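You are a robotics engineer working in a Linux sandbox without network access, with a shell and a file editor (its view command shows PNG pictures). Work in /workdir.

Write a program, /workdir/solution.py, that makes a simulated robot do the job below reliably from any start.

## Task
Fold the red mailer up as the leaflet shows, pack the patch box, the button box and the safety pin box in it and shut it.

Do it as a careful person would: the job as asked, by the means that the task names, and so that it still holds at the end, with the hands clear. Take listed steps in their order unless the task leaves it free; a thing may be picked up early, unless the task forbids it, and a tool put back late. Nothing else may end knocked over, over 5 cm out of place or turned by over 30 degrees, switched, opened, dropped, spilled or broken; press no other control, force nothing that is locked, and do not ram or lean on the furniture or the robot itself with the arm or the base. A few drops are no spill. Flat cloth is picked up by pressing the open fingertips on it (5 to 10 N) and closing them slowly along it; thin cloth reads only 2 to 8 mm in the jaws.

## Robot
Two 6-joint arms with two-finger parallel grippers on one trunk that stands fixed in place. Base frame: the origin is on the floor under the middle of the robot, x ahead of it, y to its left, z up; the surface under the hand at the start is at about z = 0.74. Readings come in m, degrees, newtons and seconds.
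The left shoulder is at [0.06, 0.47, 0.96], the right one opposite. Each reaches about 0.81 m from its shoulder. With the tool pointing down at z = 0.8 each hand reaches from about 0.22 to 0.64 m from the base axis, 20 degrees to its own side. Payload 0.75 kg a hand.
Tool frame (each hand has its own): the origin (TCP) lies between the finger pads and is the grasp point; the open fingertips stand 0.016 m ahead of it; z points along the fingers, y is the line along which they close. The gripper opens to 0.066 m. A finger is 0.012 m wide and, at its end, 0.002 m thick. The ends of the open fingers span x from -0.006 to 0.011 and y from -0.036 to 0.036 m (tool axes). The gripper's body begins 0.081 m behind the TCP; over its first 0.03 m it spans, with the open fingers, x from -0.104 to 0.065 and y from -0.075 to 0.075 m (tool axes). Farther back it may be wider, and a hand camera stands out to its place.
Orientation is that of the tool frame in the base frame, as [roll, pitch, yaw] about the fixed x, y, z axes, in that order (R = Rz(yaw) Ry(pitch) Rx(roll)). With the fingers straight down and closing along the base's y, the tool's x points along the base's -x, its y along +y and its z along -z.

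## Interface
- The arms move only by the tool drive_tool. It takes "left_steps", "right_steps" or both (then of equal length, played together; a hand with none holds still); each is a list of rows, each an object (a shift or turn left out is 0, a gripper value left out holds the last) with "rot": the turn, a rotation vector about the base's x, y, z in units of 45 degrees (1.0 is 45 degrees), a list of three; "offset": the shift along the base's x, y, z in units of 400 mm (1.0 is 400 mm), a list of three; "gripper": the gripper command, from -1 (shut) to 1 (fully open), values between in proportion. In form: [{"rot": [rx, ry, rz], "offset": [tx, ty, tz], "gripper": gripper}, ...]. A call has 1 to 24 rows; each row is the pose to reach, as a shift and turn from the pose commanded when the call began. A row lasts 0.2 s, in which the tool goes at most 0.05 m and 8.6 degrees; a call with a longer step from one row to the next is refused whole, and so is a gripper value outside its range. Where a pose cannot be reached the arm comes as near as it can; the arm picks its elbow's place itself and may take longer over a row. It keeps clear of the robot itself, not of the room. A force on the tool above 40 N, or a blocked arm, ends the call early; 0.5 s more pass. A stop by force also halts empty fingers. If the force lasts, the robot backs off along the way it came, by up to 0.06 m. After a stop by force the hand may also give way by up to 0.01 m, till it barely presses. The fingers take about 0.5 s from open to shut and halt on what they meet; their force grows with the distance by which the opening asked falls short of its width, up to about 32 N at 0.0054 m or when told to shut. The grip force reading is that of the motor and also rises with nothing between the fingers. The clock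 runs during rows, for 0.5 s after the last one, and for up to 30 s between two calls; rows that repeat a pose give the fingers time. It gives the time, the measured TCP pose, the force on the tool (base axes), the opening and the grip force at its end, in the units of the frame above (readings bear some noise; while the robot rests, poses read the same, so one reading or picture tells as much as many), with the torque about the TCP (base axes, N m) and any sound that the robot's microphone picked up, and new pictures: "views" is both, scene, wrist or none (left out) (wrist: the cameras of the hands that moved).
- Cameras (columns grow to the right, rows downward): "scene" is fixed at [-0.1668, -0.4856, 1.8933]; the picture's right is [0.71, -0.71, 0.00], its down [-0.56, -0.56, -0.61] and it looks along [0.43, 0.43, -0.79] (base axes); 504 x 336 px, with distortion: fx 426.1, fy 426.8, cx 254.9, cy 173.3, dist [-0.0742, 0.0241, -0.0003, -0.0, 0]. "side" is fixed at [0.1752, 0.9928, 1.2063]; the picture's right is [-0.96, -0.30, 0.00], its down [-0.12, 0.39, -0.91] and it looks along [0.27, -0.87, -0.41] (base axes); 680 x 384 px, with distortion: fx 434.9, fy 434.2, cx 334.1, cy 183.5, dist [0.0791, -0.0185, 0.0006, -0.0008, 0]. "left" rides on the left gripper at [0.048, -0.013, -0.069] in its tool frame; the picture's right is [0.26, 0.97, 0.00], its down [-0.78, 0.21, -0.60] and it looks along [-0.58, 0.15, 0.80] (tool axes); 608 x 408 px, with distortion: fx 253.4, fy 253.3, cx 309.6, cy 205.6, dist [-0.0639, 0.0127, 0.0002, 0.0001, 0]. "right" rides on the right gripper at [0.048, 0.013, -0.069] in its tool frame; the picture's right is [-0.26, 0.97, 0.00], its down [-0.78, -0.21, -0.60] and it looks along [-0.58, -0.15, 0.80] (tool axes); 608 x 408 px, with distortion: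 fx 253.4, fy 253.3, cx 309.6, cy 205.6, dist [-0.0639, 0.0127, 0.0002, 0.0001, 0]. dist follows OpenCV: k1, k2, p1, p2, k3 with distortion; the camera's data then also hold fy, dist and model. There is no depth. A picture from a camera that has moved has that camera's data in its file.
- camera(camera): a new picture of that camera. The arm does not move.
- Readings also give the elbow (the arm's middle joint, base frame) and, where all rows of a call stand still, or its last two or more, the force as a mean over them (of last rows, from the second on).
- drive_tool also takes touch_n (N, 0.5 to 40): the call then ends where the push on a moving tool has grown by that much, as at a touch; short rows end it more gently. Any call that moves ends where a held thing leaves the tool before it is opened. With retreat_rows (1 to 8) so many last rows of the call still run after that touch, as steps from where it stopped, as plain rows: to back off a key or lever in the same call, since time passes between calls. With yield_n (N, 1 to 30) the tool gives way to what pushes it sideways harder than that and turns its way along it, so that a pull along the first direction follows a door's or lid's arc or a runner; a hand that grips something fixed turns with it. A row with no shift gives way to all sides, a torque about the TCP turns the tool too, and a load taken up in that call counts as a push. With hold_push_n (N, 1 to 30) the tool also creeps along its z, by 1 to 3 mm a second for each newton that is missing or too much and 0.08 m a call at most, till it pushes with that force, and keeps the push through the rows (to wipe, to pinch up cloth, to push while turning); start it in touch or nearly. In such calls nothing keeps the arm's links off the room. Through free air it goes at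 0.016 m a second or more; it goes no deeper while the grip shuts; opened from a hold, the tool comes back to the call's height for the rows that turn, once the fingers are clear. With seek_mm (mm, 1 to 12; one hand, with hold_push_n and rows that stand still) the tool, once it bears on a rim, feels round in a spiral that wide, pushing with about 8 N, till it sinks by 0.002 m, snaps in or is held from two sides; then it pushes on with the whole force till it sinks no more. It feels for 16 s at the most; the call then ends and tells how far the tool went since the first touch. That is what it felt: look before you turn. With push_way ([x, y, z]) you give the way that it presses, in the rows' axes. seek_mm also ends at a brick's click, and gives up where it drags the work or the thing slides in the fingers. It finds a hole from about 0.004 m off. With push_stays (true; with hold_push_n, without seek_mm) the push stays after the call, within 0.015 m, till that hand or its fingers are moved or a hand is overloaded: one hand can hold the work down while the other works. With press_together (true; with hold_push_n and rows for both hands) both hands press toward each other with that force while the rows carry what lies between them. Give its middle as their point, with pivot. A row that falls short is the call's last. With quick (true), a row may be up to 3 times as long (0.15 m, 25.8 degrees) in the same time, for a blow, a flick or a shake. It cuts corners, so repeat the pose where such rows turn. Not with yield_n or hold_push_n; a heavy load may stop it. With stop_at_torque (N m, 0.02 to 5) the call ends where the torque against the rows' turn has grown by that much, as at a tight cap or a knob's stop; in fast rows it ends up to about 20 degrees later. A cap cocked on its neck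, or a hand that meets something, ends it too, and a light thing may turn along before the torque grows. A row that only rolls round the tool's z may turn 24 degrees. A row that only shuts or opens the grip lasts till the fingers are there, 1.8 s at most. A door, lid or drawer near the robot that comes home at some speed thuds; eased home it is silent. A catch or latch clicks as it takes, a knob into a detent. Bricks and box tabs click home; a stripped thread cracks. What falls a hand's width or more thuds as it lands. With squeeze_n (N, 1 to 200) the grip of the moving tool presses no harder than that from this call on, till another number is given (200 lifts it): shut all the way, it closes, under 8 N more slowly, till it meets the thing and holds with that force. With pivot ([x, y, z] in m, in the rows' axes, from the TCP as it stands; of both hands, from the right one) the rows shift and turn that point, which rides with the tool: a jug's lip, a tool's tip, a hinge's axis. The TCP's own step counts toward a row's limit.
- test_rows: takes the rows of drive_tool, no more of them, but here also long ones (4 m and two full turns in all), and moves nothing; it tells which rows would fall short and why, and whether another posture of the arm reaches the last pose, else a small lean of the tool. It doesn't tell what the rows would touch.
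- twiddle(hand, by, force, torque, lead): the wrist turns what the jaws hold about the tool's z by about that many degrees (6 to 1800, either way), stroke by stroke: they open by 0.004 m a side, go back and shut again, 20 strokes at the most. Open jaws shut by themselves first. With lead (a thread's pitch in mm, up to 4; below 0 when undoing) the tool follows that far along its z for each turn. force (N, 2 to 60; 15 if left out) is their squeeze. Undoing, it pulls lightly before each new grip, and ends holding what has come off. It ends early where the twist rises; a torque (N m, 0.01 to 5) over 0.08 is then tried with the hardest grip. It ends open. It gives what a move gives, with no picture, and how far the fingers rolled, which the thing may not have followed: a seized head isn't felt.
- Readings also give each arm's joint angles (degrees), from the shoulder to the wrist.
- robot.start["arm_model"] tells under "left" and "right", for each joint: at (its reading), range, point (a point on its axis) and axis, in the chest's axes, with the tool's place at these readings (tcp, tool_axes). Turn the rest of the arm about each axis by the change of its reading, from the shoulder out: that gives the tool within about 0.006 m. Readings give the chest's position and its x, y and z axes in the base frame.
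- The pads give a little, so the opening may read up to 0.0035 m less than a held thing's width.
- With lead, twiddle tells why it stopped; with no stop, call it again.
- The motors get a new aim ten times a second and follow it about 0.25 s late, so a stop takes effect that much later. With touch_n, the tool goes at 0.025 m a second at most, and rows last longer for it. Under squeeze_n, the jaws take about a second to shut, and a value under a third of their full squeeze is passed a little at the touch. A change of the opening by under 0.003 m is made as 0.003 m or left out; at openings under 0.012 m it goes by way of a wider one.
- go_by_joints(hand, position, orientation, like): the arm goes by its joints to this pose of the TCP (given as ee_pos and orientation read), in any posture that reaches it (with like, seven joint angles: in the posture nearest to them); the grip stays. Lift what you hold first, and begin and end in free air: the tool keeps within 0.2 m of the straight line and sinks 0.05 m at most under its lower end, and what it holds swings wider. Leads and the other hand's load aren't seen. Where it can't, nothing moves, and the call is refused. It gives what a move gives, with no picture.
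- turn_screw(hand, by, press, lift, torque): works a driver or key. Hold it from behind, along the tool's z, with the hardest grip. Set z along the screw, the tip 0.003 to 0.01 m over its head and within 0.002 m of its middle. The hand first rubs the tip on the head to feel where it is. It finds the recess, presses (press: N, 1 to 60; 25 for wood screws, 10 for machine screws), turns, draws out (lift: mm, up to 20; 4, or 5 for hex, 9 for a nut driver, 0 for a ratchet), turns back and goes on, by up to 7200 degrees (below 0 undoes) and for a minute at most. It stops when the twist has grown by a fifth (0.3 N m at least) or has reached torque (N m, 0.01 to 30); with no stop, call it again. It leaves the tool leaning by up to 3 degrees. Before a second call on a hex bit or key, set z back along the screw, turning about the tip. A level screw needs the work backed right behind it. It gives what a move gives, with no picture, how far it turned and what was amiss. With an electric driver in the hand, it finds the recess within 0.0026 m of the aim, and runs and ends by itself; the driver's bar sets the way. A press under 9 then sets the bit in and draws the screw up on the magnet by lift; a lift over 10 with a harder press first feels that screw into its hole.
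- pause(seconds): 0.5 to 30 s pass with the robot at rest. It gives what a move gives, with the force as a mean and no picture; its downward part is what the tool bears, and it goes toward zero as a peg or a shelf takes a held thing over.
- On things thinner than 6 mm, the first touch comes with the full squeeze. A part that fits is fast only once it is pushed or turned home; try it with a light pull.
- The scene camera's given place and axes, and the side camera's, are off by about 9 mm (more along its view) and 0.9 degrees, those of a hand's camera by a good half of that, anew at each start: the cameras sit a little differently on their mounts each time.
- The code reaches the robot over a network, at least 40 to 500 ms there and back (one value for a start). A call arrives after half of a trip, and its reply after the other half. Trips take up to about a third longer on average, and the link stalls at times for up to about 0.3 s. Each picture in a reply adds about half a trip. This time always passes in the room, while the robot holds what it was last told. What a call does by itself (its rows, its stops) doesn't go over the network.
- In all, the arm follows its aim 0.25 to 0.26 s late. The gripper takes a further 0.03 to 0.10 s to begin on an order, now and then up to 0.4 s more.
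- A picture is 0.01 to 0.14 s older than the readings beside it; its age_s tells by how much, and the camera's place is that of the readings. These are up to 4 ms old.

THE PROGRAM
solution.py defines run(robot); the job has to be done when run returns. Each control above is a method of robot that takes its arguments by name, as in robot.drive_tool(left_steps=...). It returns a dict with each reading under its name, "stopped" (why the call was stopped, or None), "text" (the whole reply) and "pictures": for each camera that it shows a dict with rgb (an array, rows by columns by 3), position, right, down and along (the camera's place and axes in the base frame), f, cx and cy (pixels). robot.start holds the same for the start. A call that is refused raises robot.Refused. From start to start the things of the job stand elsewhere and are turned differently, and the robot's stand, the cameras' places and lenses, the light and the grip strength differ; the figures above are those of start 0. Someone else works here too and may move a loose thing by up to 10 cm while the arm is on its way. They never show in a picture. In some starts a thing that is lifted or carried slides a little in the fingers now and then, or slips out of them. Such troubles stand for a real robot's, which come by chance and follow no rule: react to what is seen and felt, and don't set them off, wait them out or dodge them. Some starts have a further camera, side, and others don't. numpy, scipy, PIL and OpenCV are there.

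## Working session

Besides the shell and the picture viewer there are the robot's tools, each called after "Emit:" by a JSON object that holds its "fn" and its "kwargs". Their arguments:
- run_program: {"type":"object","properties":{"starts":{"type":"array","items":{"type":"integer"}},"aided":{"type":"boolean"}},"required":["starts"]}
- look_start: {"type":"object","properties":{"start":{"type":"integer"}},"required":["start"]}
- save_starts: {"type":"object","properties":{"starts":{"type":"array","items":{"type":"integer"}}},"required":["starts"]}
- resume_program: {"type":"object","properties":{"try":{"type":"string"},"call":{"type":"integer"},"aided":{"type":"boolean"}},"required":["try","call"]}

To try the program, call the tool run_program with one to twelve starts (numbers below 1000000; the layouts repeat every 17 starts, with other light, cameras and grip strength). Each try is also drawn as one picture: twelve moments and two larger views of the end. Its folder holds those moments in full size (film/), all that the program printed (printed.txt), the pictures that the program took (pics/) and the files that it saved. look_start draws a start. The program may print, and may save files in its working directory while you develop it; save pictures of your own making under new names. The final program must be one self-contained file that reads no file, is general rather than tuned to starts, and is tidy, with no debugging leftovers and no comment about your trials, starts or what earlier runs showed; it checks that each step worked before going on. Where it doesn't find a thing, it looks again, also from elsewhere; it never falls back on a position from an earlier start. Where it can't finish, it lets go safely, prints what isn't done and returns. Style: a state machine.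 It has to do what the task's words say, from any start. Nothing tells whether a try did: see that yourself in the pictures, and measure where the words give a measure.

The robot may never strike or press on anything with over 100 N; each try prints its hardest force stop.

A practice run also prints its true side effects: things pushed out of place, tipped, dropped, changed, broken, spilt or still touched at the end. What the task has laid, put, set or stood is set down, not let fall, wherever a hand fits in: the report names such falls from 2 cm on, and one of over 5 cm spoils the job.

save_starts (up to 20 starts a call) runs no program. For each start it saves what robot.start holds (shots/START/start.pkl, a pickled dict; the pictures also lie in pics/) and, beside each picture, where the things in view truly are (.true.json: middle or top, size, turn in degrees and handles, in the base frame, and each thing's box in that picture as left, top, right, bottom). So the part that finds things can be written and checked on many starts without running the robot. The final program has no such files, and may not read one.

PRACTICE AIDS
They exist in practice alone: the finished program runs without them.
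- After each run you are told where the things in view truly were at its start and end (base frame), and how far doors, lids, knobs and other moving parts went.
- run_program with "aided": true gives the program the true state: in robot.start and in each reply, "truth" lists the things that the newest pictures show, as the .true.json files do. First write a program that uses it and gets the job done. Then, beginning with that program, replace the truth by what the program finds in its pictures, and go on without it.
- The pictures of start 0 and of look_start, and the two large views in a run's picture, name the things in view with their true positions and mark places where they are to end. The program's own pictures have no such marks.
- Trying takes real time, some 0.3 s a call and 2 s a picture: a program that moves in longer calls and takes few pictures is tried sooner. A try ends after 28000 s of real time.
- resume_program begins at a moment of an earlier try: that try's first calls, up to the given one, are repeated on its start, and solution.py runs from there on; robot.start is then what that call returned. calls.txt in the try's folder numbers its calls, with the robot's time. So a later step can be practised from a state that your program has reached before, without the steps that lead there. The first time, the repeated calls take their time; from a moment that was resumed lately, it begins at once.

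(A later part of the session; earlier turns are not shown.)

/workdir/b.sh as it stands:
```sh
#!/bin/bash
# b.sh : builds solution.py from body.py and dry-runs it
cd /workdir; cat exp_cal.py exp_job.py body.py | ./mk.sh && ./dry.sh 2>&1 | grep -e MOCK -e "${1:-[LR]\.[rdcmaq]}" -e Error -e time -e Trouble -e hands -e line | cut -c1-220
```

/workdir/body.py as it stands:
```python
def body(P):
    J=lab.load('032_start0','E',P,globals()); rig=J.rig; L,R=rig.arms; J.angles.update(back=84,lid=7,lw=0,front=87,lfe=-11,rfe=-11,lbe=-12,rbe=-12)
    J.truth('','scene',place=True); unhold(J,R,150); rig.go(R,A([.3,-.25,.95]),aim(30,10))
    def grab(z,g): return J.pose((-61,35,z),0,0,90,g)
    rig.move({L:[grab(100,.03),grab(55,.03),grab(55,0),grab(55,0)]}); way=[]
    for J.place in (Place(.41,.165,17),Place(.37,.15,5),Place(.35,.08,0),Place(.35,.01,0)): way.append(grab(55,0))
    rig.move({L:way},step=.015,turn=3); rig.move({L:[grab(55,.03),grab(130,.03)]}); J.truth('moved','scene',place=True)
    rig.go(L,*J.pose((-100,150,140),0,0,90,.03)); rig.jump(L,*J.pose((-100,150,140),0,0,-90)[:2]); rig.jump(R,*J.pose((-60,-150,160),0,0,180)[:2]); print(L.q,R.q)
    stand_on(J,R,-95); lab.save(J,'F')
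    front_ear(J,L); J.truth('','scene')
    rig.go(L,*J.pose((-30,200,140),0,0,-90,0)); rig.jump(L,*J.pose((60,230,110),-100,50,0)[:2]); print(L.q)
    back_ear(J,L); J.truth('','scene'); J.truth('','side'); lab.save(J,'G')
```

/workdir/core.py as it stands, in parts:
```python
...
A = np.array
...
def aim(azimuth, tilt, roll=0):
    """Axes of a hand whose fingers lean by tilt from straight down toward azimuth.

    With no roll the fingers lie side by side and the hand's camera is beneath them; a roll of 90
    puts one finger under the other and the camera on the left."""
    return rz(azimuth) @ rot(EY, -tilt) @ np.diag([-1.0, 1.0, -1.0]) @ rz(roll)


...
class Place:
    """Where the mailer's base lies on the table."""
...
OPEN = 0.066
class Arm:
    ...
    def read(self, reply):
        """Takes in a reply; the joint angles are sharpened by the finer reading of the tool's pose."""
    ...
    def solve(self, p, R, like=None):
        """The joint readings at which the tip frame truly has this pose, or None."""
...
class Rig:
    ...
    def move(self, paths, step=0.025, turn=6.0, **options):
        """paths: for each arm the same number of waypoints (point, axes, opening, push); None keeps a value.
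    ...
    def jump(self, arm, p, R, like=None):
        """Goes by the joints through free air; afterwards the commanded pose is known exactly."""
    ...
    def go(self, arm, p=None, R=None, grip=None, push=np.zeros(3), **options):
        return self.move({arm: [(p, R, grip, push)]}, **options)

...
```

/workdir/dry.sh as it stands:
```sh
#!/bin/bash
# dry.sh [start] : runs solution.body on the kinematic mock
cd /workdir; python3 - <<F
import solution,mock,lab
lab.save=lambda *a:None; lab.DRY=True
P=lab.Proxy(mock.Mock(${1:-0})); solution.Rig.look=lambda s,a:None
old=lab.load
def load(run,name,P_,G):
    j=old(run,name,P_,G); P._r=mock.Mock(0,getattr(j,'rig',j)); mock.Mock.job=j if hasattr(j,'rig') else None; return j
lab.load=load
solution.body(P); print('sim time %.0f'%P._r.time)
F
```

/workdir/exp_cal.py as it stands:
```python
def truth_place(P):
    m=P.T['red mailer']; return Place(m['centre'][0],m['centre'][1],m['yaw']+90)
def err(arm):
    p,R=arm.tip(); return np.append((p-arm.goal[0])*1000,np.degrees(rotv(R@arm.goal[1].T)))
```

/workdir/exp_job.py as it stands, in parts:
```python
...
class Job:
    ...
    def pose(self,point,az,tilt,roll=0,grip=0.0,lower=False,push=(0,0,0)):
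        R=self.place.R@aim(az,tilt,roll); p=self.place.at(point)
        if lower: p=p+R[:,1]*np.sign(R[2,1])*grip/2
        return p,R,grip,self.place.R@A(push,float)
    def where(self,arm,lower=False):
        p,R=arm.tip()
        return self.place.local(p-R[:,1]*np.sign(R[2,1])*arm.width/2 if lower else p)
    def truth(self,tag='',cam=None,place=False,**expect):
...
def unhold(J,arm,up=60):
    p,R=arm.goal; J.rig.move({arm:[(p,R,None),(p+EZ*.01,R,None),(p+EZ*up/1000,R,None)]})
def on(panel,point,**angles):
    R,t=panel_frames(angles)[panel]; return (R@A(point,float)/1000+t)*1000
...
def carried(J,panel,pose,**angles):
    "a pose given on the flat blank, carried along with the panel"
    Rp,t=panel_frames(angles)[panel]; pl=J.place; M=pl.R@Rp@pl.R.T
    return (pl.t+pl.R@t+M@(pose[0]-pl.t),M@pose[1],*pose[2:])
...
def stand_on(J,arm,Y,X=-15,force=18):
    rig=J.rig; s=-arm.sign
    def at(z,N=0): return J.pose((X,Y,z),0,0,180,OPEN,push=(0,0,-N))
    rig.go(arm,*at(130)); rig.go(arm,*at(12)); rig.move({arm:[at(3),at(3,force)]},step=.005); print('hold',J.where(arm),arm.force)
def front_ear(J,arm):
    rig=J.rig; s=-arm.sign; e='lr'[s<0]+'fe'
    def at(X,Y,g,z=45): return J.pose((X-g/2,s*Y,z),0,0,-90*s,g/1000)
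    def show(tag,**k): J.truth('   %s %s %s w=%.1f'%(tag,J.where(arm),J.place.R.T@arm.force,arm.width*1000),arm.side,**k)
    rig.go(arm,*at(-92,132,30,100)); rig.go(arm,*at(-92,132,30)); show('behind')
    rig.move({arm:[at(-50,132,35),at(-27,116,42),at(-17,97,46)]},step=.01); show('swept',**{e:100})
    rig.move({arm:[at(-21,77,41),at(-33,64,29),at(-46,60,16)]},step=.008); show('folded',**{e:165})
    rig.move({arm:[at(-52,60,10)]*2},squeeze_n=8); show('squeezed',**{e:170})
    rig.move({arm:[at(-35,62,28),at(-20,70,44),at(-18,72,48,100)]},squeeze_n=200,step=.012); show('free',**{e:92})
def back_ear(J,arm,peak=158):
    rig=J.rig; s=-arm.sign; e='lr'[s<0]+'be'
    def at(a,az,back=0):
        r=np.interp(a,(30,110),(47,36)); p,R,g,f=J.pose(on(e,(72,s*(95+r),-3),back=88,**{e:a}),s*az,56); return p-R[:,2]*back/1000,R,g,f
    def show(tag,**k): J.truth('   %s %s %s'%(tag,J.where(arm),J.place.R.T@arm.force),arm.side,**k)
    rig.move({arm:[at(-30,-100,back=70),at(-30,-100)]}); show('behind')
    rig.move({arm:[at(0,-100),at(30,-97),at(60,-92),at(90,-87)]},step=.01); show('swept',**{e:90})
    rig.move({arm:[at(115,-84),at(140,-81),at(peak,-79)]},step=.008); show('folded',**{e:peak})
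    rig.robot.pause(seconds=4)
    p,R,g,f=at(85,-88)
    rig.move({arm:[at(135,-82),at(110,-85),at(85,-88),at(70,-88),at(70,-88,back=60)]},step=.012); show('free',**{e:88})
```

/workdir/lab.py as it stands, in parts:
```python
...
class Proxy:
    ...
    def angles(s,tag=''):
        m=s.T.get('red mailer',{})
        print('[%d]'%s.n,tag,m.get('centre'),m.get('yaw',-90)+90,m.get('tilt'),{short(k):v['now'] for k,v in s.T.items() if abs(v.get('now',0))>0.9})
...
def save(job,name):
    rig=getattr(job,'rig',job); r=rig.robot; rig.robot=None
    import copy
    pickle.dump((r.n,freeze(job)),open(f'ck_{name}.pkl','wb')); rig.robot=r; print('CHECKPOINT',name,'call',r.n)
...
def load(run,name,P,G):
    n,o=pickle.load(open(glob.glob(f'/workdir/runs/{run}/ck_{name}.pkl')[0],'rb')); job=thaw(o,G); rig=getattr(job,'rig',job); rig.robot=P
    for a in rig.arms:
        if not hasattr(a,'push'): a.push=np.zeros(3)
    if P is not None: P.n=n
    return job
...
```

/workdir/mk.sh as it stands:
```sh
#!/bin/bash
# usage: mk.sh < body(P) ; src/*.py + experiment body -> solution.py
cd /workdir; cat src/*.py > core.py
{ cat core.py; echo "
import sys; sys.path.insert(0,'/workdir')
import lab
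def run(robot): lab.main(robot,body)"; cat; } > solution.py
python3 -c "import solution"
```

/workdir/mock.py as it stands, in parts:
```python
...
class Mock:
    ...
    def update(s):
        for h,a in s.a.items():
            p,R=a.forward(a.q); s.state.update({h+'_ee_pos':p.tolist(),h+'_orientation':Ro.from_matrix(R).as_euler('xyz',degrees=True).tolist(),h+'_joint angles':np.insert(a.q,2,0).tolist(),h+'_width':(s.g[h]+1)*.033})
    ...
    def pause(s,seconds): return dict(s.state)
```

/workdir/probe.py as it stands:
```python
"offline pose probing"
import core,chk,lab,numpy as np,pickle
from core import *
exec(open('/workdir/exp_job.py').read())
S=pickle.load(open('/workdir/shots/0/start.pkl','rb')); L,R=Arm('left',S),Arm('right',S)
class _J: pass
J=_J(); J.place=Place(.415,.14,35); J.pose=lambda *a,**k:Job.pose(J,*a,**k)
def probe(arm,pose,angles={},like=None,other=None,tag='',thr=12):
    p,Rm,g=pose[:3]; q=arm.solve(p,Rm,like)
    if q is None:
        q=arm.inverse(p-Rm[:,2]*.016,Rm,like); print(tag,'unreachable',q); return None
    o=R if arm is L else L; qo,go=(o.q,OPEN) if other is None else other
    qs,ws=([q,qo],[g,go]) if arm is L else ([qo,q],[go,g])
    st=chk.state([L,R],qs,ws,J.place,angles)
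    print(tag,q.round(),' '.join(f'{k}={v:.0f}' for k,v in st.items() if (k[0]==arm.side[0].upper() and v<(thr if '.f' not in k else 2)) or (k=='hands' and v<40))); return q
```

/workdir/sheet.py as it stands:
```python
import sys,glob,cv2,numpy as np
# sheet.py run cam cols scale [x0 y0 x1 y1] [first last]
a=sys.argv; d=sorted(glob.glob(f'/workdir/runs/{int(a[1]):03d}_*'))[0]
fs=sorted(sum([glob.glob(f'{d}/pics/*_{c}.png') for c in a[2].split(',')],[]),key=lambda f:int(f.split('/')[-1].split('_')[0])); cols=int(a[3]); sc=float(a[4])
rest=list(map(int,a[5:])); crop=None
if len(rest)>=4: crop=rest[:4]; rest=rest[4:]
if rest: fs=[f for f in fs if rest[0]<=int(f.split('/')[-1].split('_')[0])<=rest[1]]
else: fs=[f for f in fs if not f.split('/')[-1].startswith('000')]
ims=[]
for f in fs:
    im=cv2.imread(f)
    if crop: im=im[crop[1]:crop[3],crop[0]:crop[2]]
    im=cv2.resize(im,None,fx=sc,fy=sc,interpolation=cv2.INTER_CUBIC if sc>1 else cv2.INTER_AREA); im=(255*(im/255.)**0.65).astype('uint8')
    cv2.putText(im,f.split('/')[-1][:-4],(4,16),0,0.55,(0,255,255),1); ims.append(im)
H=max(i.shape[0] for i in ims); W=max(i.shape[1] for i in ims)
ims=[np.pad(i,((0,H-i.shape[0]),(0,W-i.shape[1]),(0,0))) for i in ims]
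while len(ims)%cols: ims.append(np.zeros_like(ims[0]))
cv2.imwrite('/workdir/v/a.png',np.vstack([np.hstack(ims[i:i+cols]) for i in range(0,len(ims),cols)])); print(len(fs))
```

Emit:
{"fn": "resume_program", "kwargs": {"try": "032_start0", "call": 212, "aided": true}}

```text
start 0: the program ran to its end; ended at 442 s after 38 calls; force stops 1, the hardest at 40 N; side effects: kit box is still touched; picture: runs/033_start0/film.png
truly, at the start (base frame, m): red mailer middle [0.361, 0.286, 0.741], turned -74.0 degrees; patch box middle [0.398, -0.048, 0.748], turned -84.0 degrees; red mailer inside top [0.365, 0.287, 0.743], turned -74.0 degrees; button box middle [0.298, -0.054, 0.748], turned -105.0 degrees; safety pin box middle [0.476, -0.035, 0.748], turned -108.0 degrees; red mailer front wall middle [0.27, 0.26, 0.741], turned to 0.0 degrees (shut 90.0, open 0.0); red mailer right front ear middle [0.304, 0.143, 0.741], turned to -0.0 degrees (shut 90.0, open 0.0); red mailer right outer wall middle [0.398, 0.156, 0.741], turned to -0.0 degrees (shut 90.0, open 0.0); red mailer back wall middle [0.453, 0.312, 0.741], turned to -0.0 degrees (shut 90.0, open 0.0); red mailer right inner wall middle [0.42, 0.08, 0.741], turned to 0.0 degrees (shut 90.0, open 0.0); red mailer right wall top middle [0.409, 0.118, 0.741], turned to 0.0 degrees (shut 90.0, open 0.0); red mailer left front ear middle [0.237, 0.377, 0.741], turned to -0.0 degrees (shut 90.0, open 0.0); red mailer right back ear middle [0.485, 0.195, 0.741], turned to 0.0 degrees (shut 90.0, open 0.0); red mailer left outer wall middle [0.324, 0.416, 0.741], turned to -0.0 degrees (shut 90.0, open 0.0); red mailer left back ear middle [0.418, 0.428, 0.741], turned to 0.0 degrees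 (shut 90.0, open 0.0); red mailer left wall top middle [0.313, 0.454, 0.741], turned to 0.0 degrees (shut 90.0, open 0.0)
truly, at the end (base frame, m): red mailer middle [0.371, -0.02, 0.741], turned -102.0 degrees; patch box middle [0.508, -0.232, 0.748], turned 180.0 degrees; red mailer inside top [0.375, -0.02, 0.743], turned -102.0 degrees; button box middle [0.51, -0.157, 0.748], turned -180.0 degrees; safety pin box middle [0.509, -0.307, 0.748], turned -180.0 degrees; red mailer right outer wall middle [0.342, -0.151, 0.741], turned to -0.0 degrees (shut 90.0, open 0.0); red mailer right front ear middle [0.278, -0.123, 0.776], turned to -11.2 degrees (shut 90.0, open 0.0); red mailer left front ear middle [0.334, 0.113, 0.776], turned to -1.9 degrees (shut 90.0, open 0.0); red mailer left inner wall middle [0.417, 0.189, 0.742], turned to -0.0 degrees (shut 90.0, open 0.0); red mailer left wall top middle [0.409, 0.151, 0.742], turned to 0.3 degrees (shut 90.0, open 0.0); red mailer right wall top middle [0.334, -0.19, 0.742], turned to 0.1 degrees (shut 90.0, open 0.0); red mailer right back ear middle [0.417, -0.153, 0.774], turned to -11.8 degrees (shut 90.0, open 0.0); red mailer left outer wall middle [0.4, 0.112, 0.741], turned to -0.0 degrees (shut 90.0, open 0.0); red mailer front wall middle [0.308, -0.006, 0.777], turned to 81.6 degrees (shut 90.0, open 0.0); red mailer back wall middle [0.438, -0.034, 0.777], turned to 75.1 degrees (shut 90.0, open 0.0); red mailer right inner wall middle [0.325, -0.229, 0.742], turned to 0.1 degrees (shut 90.0, open 0.0)
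truly, parts that move: red mailer front wall turns from 90 (shut) to 0 (open) degrees: 0 at the start, 0 to 148.2 on the way, 81.6 at the end; red mailer right front ear turns from 90 (shut) to 0 (open) degrees: -0 at the start, -27.8 to 1.3 on the way, -11.2 at the end; red mailer right outer wall turns from 90 (shut) to 0 (open) degrees: -0 at the start, -2 to 1.7 on the way, -0 at the end; red mailer back wall turns from 90 (shut) to 0 (open) degrees: -0 at the start, -0 to 83.9 on the way, 75.1 at the end; red mailer right inner wall turns from 90 (shut) to 0 (open) degrees: 0 at the start, 0 to 3.5 on the way, 0.1 at the end; red mailer right wall top turns from 90 (shut) to 0 (open) degrees: 0 at the start, -0.3 to 3.1 on the way, 0.1 at the end; red mailer left front ear turns from 90 (shut) to 0 (open) degrees: -0 at the start, -27.8 to 4.3 on the way, -1.9 at the end; red mailer right back ear turns from 90 (shut) to 0 (open) degrees: 0 at the start, -11.9 to 0 on the way, -11.8 at the end
```

```bash
cd /workdir; cat runs/033_start0/out.txt | cut -c1-170; python3 sheet.py 33 left 4 0.62; cp v/a.png v/b.png; python3 sheet.py 33 scene 4 1.4 150 60 390 270
```

```text
[213]  at [ 5. -1.  2.] yaw -1 tilt 0 front=87 back=84 lid=7 lfe=-11 rfe=-11 rbe=-12 tuck=0.7 rw=1.3
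[219] moved at [-2. -2.  1.] yaw +1 tilt 0 front=87 back=75 lid=6 lfe=-11 lbe=-12 rfe=-11 tuck=0.7 lw=-2.3 rw=1.3
[ 58.5   8.1 112.4   1.   59.8 149.9] [  56.5   12.9  101.6   -3.1   65.8 -126.4]
hold [-13.6 -97.4   2.3] [ 2.7  2.1 21.9]
CHECKPOINT F call 225
[228]    behind [-108.1  132.6   45.2] [ 0.4 -1.1  1.9] w=30.4 at [0. 0. 1.] yaw -0 tilt 0 front=87 back=75 lfe=-11 rfe=-11 rbe=-12
[230]    swept [-43.3 101.6  45.6] [-8.2 13.3  7.9] w=44.4 at [ 21. -12.   1.] yaw -12 tilt 0 front=97 back=75 lfe=4.3 rfe=-11 rbe=-12 rw=1.3
   [231] stopped: stopped in row 6 (left hand): the force on the tool passed its limit at 40 N (the readings are from after the stop); the commanded pose is n
[232]    folded [-27.   96.   43.9] [ 1.8 -1.5  0.7] w=21.3 at [ 23. -20.   1.] yaw -15 tilt 0 front=97 back=75 lfe=2.0 rfe=-11 rbe=-12 rw=1.3
[234]    squeezed [-56.6  57.7  51.6] [-1.7  2.3  0.5] w=9.5 at [ 22. -27.   1.] yaw -13 tilt 0 front=87 back=75 lfe=2.0 rfe=-11 rbe=-12 rw=1.3
[236]    free [-39.5  68.1 111.1] [-0.3 -0.6 -1.8] w=48.0 at [ 25. -27.   1.] yaw -15 tilt 0 front=87 back=75 lid=6 lfe=2.0 rfe=-11 rbe=-12 rw=1.3
[237]  at [ 25. -27.   1.] yaw -15 tilt 0 front=87 back=75 lid=6 lfe=2.0 rfe=-11 rbe=-12 rw=1.3
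[  10.5   22.8  114.6   61.7   61.3 -128.8]
[241]    behind [ 87.1 133.2  15.7] [-3.6  1.4  2.3] at [ 25. -27.   1.] yaw -15 tilt 0 front=87 back=75 lfe=2.0 lbe=-12 rfe=-11 rbe=-12
[243]    swept [19.8 99.2 17.2] [ 2.9 -1.3 -3.8] at [ 24. -27.   1.] yaw -14 tilt 0 front=82 back=75 lfe=-1.6 lbe=-12 rfe=-11 rbe=-12
[245]    folded [41.8 62.7 15.1] [-1.4  1.9  1.5] at [ 23. -28.   1.] yaw -13 tilt 0 front=82 back=75 lfe=-1.9 lbe=-12 rfe=-11 rbe=-12
[248]    free [ 19.9 163.9  49.1] [ 2.6 -1.2 -3.2] at [ 23. -28.   1.] yaw -13 tilt 0 front=82 back=75 lfe=-1.9 rfe=-11 rbe=-12
[249]  at [ 23. -28.   1.] yaw -13 tilt 0 front=82 back=75 lfe=-1.9 rfe=-11 rbe=-12
[250]  at [ 23. -28.   1.] yaw -13 tilt 0 front=82 back=75 lfe=-1.9 rfe=-11 rbe=-12
CHECKPOINT G call 250
real time 99 s
9
4
```

View /workdir/v/b.png

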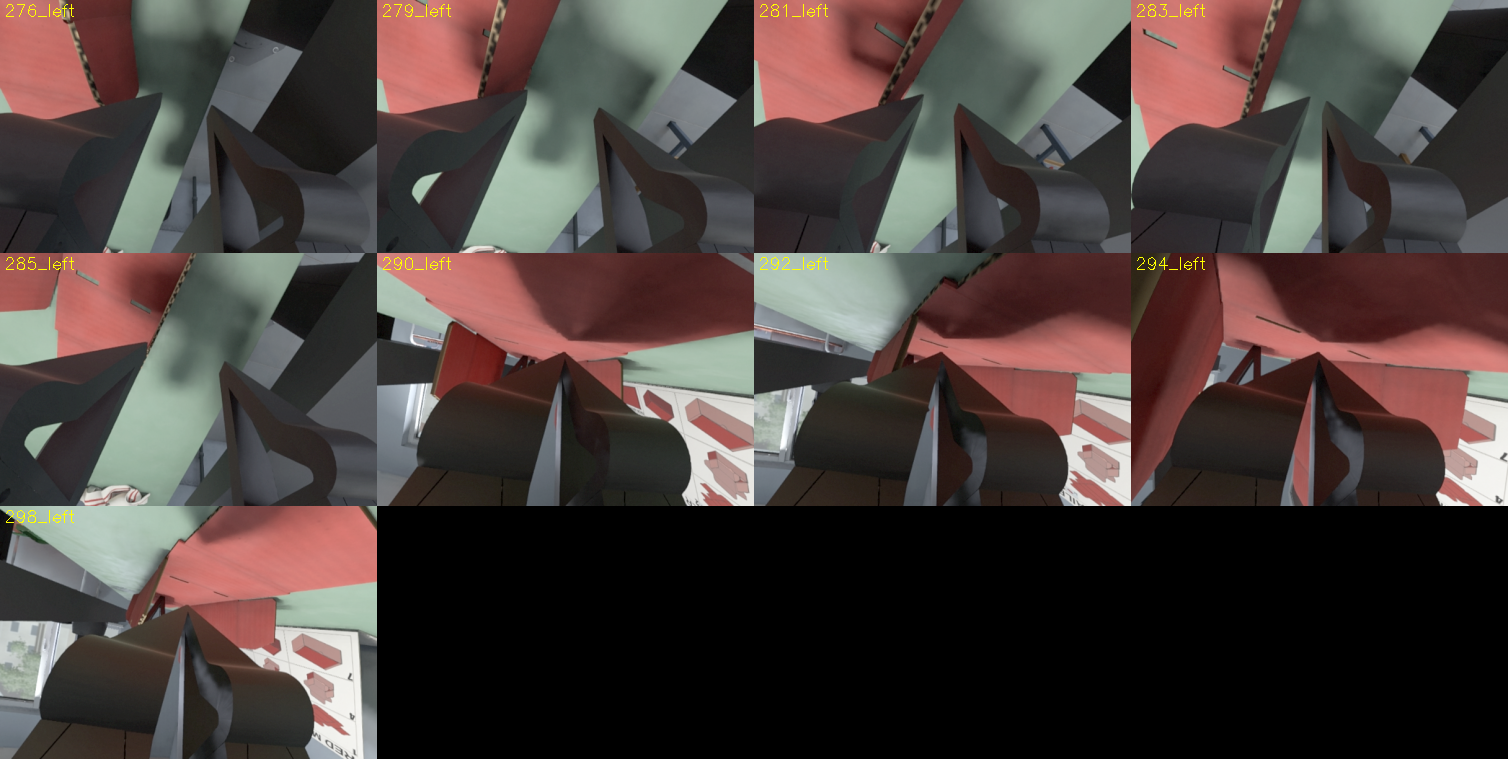

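View /workdir/v/a.png

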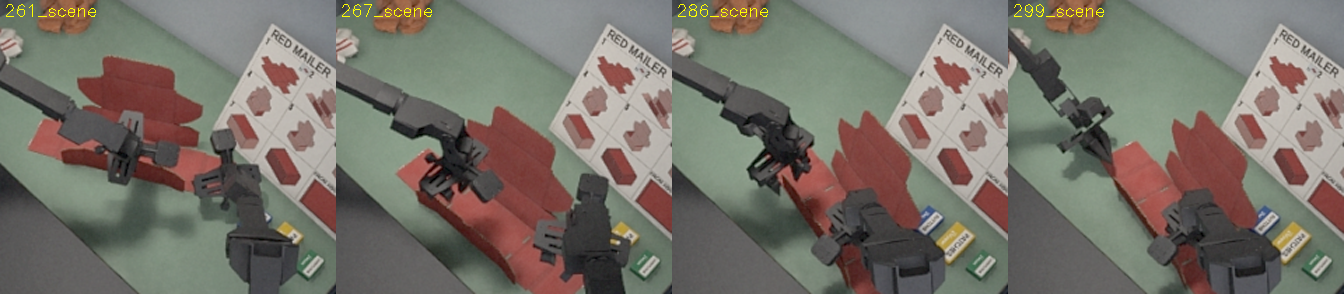

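```bash
cd /workdir; python3 - <<'E'
import pickle
for e in pickle.load(open('runs/033_start0/log.pkl','rb'))[:9]:
    r=e['r']; T={t['name']:t for t in r.get('truth',[])}; b=T.get('red mailer back wall',{})
    print(e['n'],e['name'],r['time_s'],r['left_ee_pos'],r['left_contact_force'],r['right_ee_pos'],r['right_contact_force'],b.get('now'),T.get('red mailer',{}).get('centre'))
E
ls runs/033_start0/film; cat runs/033_start0/calls.txt | tail -40 | head -10
```

```text
0 start 367.4 [0.3883, 0.112, 0.863] [-0.4, -0.7, -1.2] [0.5225, -0.0186, 0.7577] [-1.9, -3.4, 24.1] 83.7 [0.448, 0.175, 0.742]
00_297s.png
01_313s.png
02_331s.png
03_350s.png
04_368s.png
05_387s.png
06_387s.png
07_408s.png
08_416s.png
09_441s.png
10_441s.png
11_442s.png
211 367.0 s camera
212 367.4 s camera
213 367.8 s camera
214 371.3 s drive_tool
215 375.2 s drive_tool
216 379.0 s drive_tool
217 384.0 s drive_tool
218 386.5 s drive_tool
219 386.8 s camera
220 389.0 s drive_toolTraceback (most recent call last):
  File "<stdin>", line 4, in <module>
KeyError: 'time_s'
```

```bash
cd /workdir; python3 - <<'E'
import pickle
for e in pickle.load(open('runs/033_start0/log.pkl','rb'))[:9]:
    r=e['r']; T={t['name']:t for t in r.get('truth',[])}; b=T.get('red mailer back wall',{})
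    print(e['n'],e['name'],r.get('time_s'),r.get('left_ee_pos'),r.get('left_contact_force'),r.get('right_ee_pos'),r.get('right_contact_force'),b.get('now'),T.get('red mailer lid',{}).get('now'),T.get('red mailer',{}).get('centre'))
E
```

```text
0 start 367.4 [0.3883, 0.112, 0.863] [-0.4, -0.7, -1.2] [0.5225, -0.0186, 0.7577] [-1.9, -3.4, 24.1] 83.7 7.3 [0.448, 0.175, 0.742]
213 camera None None None None None 83.7 7.3 [0.448, 0.175, 0.742]
214 drive_tool 371.3 [0.3888, 0.1116, 0.8647] [0.2, -1.5, -2.1] [0.5239, -0.0158, 0.9068] [-0.8, 0.0, -2.9] 83.6 7.3 [0.447, 0.175, 0.741]
215 drive_tool 375.2 [0.3889, 0.1111, 0.8659] [1.0, -1.8, -0.5] [0.3018, -0.251, 0.9669] [2.8, 2.3, -0.4] 83.6 7.3 [0.447, 0.175, 0.741]
216 drive_tool 379.0 [0.3775, 0.176, 0.8131] [1.4, -0.2, 8.4] [0.301, -0.2516, 0.9665] [2.0, 2.7, -0.1] 83.5 7.3 [0.447, 0.175, 0.741]
217 drive_tool 384.0 [0.2876, 0.0432, 0.8133] [0.7, 2.7, 3.1] [0.3003, -0.2522, 0.9664] [2.0, 1.9, -0.1] 74.6 6.3 [0.348, 0.008, 0.741]
218 drive_tool 386.5 [0.2871, 0.0429, 0.8874] [-0.8, -0.1, -3.1] [0.3001, -0.2524, 0.9664] [1.8, 1.6, -1.1] 74.6 6.3 [0.348, 0.008, 0.741]
219 camera None None None None None 74.6 6.3 [0.348, 0.008, 0.741]
220 drive_tool 389.0 [0.2439, 0.1554, 0.8974] [2.1, -3.9, -0.2] [0.3, -0.2525, 0.9664] [1.4, 1.1, -0.4] None 6.3 [0.348, 0.008, 0.741]
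```

```bash
cd /workdir
python3 - <<'E'
s=open('exp_job.py').read()
a=s.index('def front_ear('); b=s.index('def back_ear(')
s=s[:a]+'''def front_ear(J,arm,peak=156):
    rig=J.rig; s=-arm.sign; e='lr'[s<0]+'fe'
    def at(a,g=0,up=0): return carried(J,e,J.pose((-115-up,s*133,1.5),0,90,90*s,g),front=88,**{e:a})
    def show(tag,**k): J.truth('   %s %s %s w=%.1f'%(tag,J.where(arm),J.place.R.T@arm.force,arm.width*1000),arm.side,**k)
    rig.go(arm,*at(-11,.036,45)); rig.go(arm,*at(-11,.036)); rig.move({arm:[at(-11)]},squeeze_n=12); show('pinched')
    rig.move({arm:[at(a) for a in (15,40,65,90)]},step=.01); show('swept',**{e:90})
    rig.move({arm:[at(a) for a in (115,135,peak)]},step=.008); show('folded',**{e:peak})
    rig.robot.pause(seconds=5)
    rig.move({arm:[at(135),at(112),at(90),at(90,.03),at(90,.03,45)]},squeeze_n=200,step=.012); show('free',**{e:90})
'''+s[b:]
open('exp_job.py','w').write(s)
s=open('body.py').read()
s=s.replace("rig.move({L:[grab(100,.03),grab(55,.03),grab(55,0),grab(55,0)]}); way=[]","rig.move({L:[grab(100,.03),grab(55,.03)]}); rig.move({L:[grab(55,0),grab(59,0)]}); J.truth('grabbed %s'%L.force,'scene'); way=[]").replace("way.append(grab(55,0))","way.append(grab(59,0))").replace("step=.015,turn=3); rig.move({L:[grab(55,.03)","step=.012,turn=3); J.truth('%s'%L.force); rig.move({L:[grab(55,0),grab(55,.03)")
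s=s.replace("rig.go(L,*J.pose((-100,150,140),0,0,90,.03)); rig.jump(L,*J.pose((-100,150,140),0,0,-90)[:2]); ","").replace("J.pose((-30,200,140),0,0,-90,0)","J.pose((-30,200,140),-90,0,90,0)")
open('body.py','w').write(s)
E
./b.sh '[LR]\.[rdcmaq]'
```

```text
      ~ drive L.f+:front=0 L.f+:lw=0 L.f-:front=0 L.f-:lfe=0 L.rail:lw=5 L.d405:lid=0 L.d405:tuck=0 L.d405:lw=0
      ~ jump hands=5
      ~ drive hands=0
      ~ drive hands=2
      ~ drive R.f+:ro=0 R.f-:base=0 hands=3
      ~ drive R.f+:ro=0 R.f-:base=0 hands=18
  File "<stdin>", line 8, in <module>
  File "/workdir/solution.py", line 685, in body
  File "/workdir/solution.py", line 662, in front_ear
  File "/workdir/solution.py", line 513, in move
    raise Trouble(f'the {arm.side} hand cannot reach {pose[0].round(3)}')
solution.Trouble: the left hand cannot reach [0.3 0.1 0.8]
```

```bash
cd /workdir; cat > t1.py <<'E'
from probe import *
J.place=Place(.35,.01,0)
def at(a,g=0,up=0,s=1,ro=1): return carried(J,'lfe',J.pose((-115-up,s*133,1.5),0,90,90*s*ro,g),front=88,lfe=a)
qr=R.solve(*J.pose((-15,-95,3),0,0,180)[:2])
for ro in (1,-1):
  q=None
  for a in (-11,15,40,65,90,115,135,156):
    r=probe(L,at(a,ro=ro),dict(back=84,lid=7,front=88,lfe=a),q,other=(qr,OPEN),tag=str(a)); q=q if r is None else r
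E
python3 t1.py | sed 's/L.f[+-]:lfe=.//g'
```

```text
-11 [ 57.  23. 109.  -2.  47. -20.]  
15 [ 55.  24. 107.  -2.  48. -48.]  
40 [ 54.  26. 103.  -2.  50. -74.]  
65 [ 54.  28.  99.  -2.  51. -99.]  
90 [  55.   30.   96.   -2.   53. -124.]  
115 [  56.   32.   93.   -2.   54. -147.]   hands=29
135 [  58.   32.   92.   -2.   55. -166.]   hands=33
156 unreachable [  59.3   33.2   90.2   -2.1   55.7 -185.5]
-11 [ 57.  22. 111.  -2.  46. 159.]  
15 [ 54.  23. 108.  -2.  47. 131.]  
40 [ 53.  26. 104.  -2.  49. 105.]  
65 [53. 28. 99. -2. 52. 79.]   L.d405:lw=0
90 [54. 31. 94. -2. 54. 55.]   L.d405:lid=0 L.d405:tuck=0 L.d405:lw=0
115 [56. 33. 91. -2. 55. 32.]   L.d405:lid=0 L.d405:tuck=0 hands=29
135 [58. 34. 89. -2. 56. 14.]   hands=27
156 [59. 34. 89. -2. 56. -5.]  L.f-:front=2  hands=21
```

```bash
cd /workdir; python3 - <<'E'
s=open('exp_job.py').read()
a=s.index('def front_ear(')
s=s[:a]+'''def ear(J,arm,wall,peak=156,wait=5):
    rig=J.rig; s=-arm.sign; e='lr'[s<0]+wall[0]+'e'; k=1 if wall=='back' else -1
    def at(a,back=0,up=0):
        az=np.interp(a,(0,90,155),(-100,-88,-80) if k>0 else (-87,-88,-96))
        r=np.interp(a,(30,100),(47,36)); p,R,g,f=J.pose(on(e,(k*(72+up),s*(95+r),-3),**{e:a,wall:88}),s*az,56); return p-R[:,2]*back/1000,R,g,f
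    def show(tag,**k): J.truth('   %s %s %s'%(tag,J.where(arm),J.place.R.T@arm.force),arm.side,**k)
    rig.move({arm:[at(-32,back=70),at(-32)]}); show('behind')
    rig.move({arm:[at(a) for a in (0,30,60,90)]},step=.01); show('swept',**{e:90})
    rig.move({arm:[at(a) for a in (115,140,peak)]},step=.008); show('folded',**{e:peak})
    rig.robot.pause(seconds=wait)
    rig.move({arm:[at(135),at(110),at(85),at(72),at(72,back=70)]},step=.012); show('free',**{e:88})
'''
open('exp_job.py','w').write(s)
E
cat > body.py <<'E'
def body(P):
    J=lab.load('032_start0','E',P,globals()); rig=J.rig; L,R=rig.arms; J.angles.update(back=84,lid=7,lw=0,front=87,lfe=-11,rfe=-11,lbe=-12,rbe=-12)
    J.truth('','scene',place=True); unhold(J,R,150); rig.go(R,A([.3,-.25,.95]),aim(30,10))
    def grab(z,g): return J.pose((-61,35,z),0,0,90,g)
    rig.move({L:[grab(100,.03),grab(55,.03)]}); rig.move({L:[grab(55,0),grab(59,0)]}); J.truth('grabbed %s'%L.force,'scene'); way=[]
    for J.place in (Place(.41,.165,17),Place(.38,.15,5),Place(.38,.08,0),Place(.38,.01,0)): way.append(grab(59,0))
    rig.move({L:way},step=.012,turn=3); J.truth('%s'%L.force); rig.move({L:[grab(55,0),grab(55,.03),grab(130,.03)]}); J.truth('moved','scene',place=True)
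    rig.go(L,*J.pose((-80,200,140),0,0,90,0)); rig.jump(L,*J.pose((-70,230,110),-90,50,0)[:2]); rig.jump(R,*J.pose((-60,-150,160),0,0,180)[:2]); print(L.q,R.q)
    stand_on(J,R,-75); lab.save(J,'F')
    ear(J,L,'front'); J.truth('','scene'); rig.go(L,*J.pose((20,230,90),-90,56,0))
    ear(J,L,'back'); J.truth('','scene'); J.truth('','side'); lab.save(J,'G')
E
./b.sh '[LR]\.[rdcmaq]' | sed 's/R.f+:ro=0 R.f-:base=0//'
```

```text
      ~ drive  R.d405:front=6
      ~ drive L.f+:lfe=1 L.cam-table=7  R.d405:front=6 L.q7=170 L.q5=122
      ~ drive L.f+:lfe=0 L.cam-table=8 L.cam:li=6  R.d405:front=6 L.q7=170 L.q5=122
      ~ drive L.f+:lfe=0 L.f-:front=1 L.f-:lfe=0 L.cam-table=9 L.cam:lo=6 L.cam:lt=6 L.cam:li=6  R.d405:front=6
      ~ drive L.f-:front=1 L.f-:lfe=0 L.cam-table=9 L.cam:lo=6 L.cam:lt=6 L.cam:li=6  R.d405:front=6
      ~ drive  R.d405:front=6
      ~ drive L.f-:lbe=1 L.cam-table=7  R.d405:front=6
      ~ drive L.f+:lbe=0 L.f-:lbe=0 L.cam-table=8 L.cam:li=6  R.d405:front=6
      ~ drive L.f+:lbe=0 L.f+:lw=0 L.f-:lbe=0 L.rail:lw=4 L.d405:lid=6 L.d405:lw=5 L.cam-table=9 L.cam:lo=6 L.cam:lt=6 L.cam:li=6  R.d405:front=6
      ~ drive L.f+:lbe=1 L.f+:lw=0 L.rail:lw=4 L.d405:lid=6 L.d405:lw=5 L.cam-table=9 L.cam:lo=6 L.cam:lt=6 L.cam:li=6  R.d405:front=6
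sim time 61
```

Emit:
{"fn": "resume_program", "kwargs": {"try": "032_start0", "call": 212, "aided": true}}

```text
start 0: the program ran to its end; ended at 444 s after 37 calls; force stops 0; side effects: kit box is still touched; kit box right side is still touched; picture: runs/034_start0/film.png
truly, at the start (base frame, m): red mailer middle [0.361, 0.286, 0.741], turned -74.0 degrees; patch box middle [0.398, -0.048, 0.748], turned -84.0 degrees; red mailer inside top [0.365, 0.287, 0.743], turned -74.0 degrees; button box middle [0.298, -0.054, 0.748], turned -105.0 degrees; safety pin box middle [0.476, -0.035, 0.748], turned -108.0 degrees; red mailer front wall middle [0.27, 0.26, 0.741], turned to 0.0 degrees (shut 90.0, open 0.0); red mailer right front ear middle [0.304, 0.143, 0.741], turned to -0.0 degrees (shut 90.0, open 0.0); red mailer right outer wall middle [0.398, 0.156, 0.741], turned to -0.0 degrees (shut 90.0, open 0.0); red mailer back wall middle [0.453, 0.312, 0.741], turned to -0.0 degrees (shut 90.0, open 0.0); red mailer right inner wall middle [0.42, 0.08, 0.741], turned to 0.0 degrees (shut 90.0, open 0.0); red mailer right wall top middle [0.409, 0.118, 0.741], turned to 0.0 degrees (shut 90.0, open 0.0); red mailer left front ear middle [0.237, 0.377, 0.741], turned to -0.0 degrees (shut 90.0, open 0.0); red mailer right back ear middle [0.485, 0.195, 0.741], turned to 0.0 degrees (shut 90.0, open 0.0); red mailer left outer wall middle [0.324, 0.416, 0.741], turned to -0.0 degrees (shut 90.0, open 0.0); red mailer left back ear middle [0.418, 0.428, 0.741], turned to 0.0 degrees (shut 90.0, open 0.0); red mailer left wall top middle [0.313, 0.454, 0.741], turned to 0.0 degrees (shut 90.0, open 0.0)
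truly, at the end (base frame, m): red mailer middle [0.377, 0.008, 0.742], turned -89.0 degrees; patch box middle [0.508, -0.232, 0.748], turned 180.0 degrees; red mailer inside top [0.381, 0.008, 0.743], turned -89.0 degrees; button box middle [0.51, -0.157, 0.748], turned -180.0 degrees; safety pin box middle [0.509, -0.307, 0.748], turned -180.0 degrees; red mailer right outer wall middle [0.379, -0.127, 0.741], turned to -0.0 degrees (shut 90.0, open 0.0); red mailer right front ear middle [0.307, -0.114, 0.775], turned to -11.2 degrees (shut 90.0, open 0.0); red mailer left wall top middle [0.375, 0.183, 0.742], turned to 0.1 degrees (shut 90.0, open 0.0); red mailer left inner wall middle [0.374, 0.222, 0.742], turned to -0.0 degrees (shut 90.0, open 0.0); red mailer left outer wall middle [0.375, 0.143, 0.742], turned to 0.0 degrees (shut 90.0, open 0.0); red mailer front wall middle [0.31, 0.007, 0.777], turned to 77.8 degrees (shut 90.0, open 0.0); red mailer left back ear middle [0.418, 0.105, 0.782], turned to 87.5 degrees (shut 90.0, open 0.0); red mailer right wall top middle [0.379, -0.167, 0.741], turned to -0.0 degrees (shut 90.0, open 0.0); red mailer right back ear middle [0.452, -0.112, 0.774], turned to -11.8 degrees (shut 90.0, open 0.0); red mailer left front ear middle [0.335, 0.103, 0.781], turned to 89.5 degrees (shut 90.0, open 0.0); red mailer left lid wing middle [0.462, 0.124, 0.869], turned to -2.3 degrees (shut 90.0, open 0.0)
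truly, parts that move: red mailer front wall turns from 90 (shut) to 0 (open) degrees: 0 at the start, 0 to 87.5 on the way, 77.8 at the end; red mailer right front ear turns from 90 (shut) to 0 (open) degrees: -0 at the start, -11.2 to -0 on the way, -11.2 at the end; red mailer right outer wall turns from 90 (shut) to 0 (open) degrees: -0 at the start, -0 to 0.2 on the way, -0 at the end; red mailer back wall turns from 90 (shut) to 0 (open) degrees: -0 at the start, -0 to 83.7 on the way, 75 at the end; red mailer right inner wall turns from 90 (shut) to 0 (open) degrees: 0 at the start, 0 to 0.1 on the way, 0.1 at the end; red mailer right wall top turns from 90 (shut) to 0 (open) degrees: 0 at the start, -0.1 to 0 on the way, -0 at the end; red mailer left front ear turns from 90 (shut) to 0 (open) degrees: -0 at the start, -11.2 to 152.3 on the way, 89.5 at the end; red mailer right back ear turns from 90 (shut) to 0 (open) degrees: 0 at the start, -11.8 to 0 on the way, -11.8 at the end
```

```bash
cd /workdir; cat runs/034_start0/out.txt | cut -c1-170 | sed 's/rfe=-11//; s/rbe=-12//; s/rw=1.3//; s/tilt 0//'; python3 sheet.py 34 scene,side 3 1.5 150 60 450 300
```

```text
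[213]  at [ 5. -1.  2.] yaw -1  front=87 back=84 lid=7 lfe=-11   tuck=0.7 
[218] grabbed [-1.1  0.9 -2.9] at [-2. -0.  4.] yaw +0 tilt 2 front=87 back=84 lid=7 lfe=-11 lbe=-12  tuck=0.7 lw=-2.3
[219] [-2.4  4.8  0.4] at [-3. -1.  3.] yaw +1 tilt 2 front=88 back=83 lid=7 lfe=-11 lbe=-12  tuck=0.7 lw=-2.3
[221] moved at [-3. -2.  1.] yaw +1  front=87 back=83 lid=7 lfe=-11 lbe=-12  tuck=0.7 lw=-2.3 
[  16.     7.2  141.7   79.5   48.7 -138.8] [  53.4   15.6   97.6   -2.9   66.7 -129.2]
hold [-17.4 -75.7   2.2] [ 1.9  0.4 22.5]
CHECKPOINT F call 227
[229]    behind [-88.1 132.1  14.2] [-1.3  2.2  2.7] at [-0. -0.  1.] yaw +0  front=87 back=83 lfe=-11  
[231]    swept [-21.8 100.3  16.4] [-2.4  3.3  1.3] at [-0. -0.  1.] yaw +0  front=87 back=83 lfe=89 lbe=-12  
[233]    folded [-39.7  64.4  15.7] [-1.4  2.4  2.7] at [-0. -0.  1.] yaw +0  front=78 back=83 lfe=152 lbe=-12  
[236]    free [-25.4 170.5  54.3] [ 2.8 -1.  -3. ] at [-0. -0.  1.] yaw +0  front=78 back=83 lfe=90 lbe=-12  
[237]  at [-0. -0.  1.] yaw +0  front=78 back=83 lfe=90 lbe=-12  
[240]    behind [ 87.7 132.9  14.8] [-3.1  1.6  1.6] at [-0. -0.  2.] yaw +0  front=78 back=83 lbe=-10   lw=-2.3
[242]    swept [ 22.9 100.2  16.8] [ 2.5 -0.5 -2.7] at [-0. -0.  2.] yaw +0  front=78 lfe=90 lbe=89   lw=-2.3
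[244]    folded [39.7 63.1 16.4] [-2.7  1.6  1.8] at [-0. -0.  2.] yaw +0  front=78 back=75 lfe=90 lbe=148   lw=-2.3
[247]    free [ 23.4 169.8  54.4] [ 1.6 -1.2 -4. ] at [-0. -0.  2.] yaw +0  front=78 lfe=90 lbe=88   lw=-2.3
[248]  at [-0. -0.  2.] yaw +0  front=78 lfe=90 lbe=88   lw=-2.3
[249]  at [-0. -0.  2.] yaw +0  front=78 lfe=90 lbe=88   lw=-2.3
CHECKPOINT G call 249
real time 105 s
7
```

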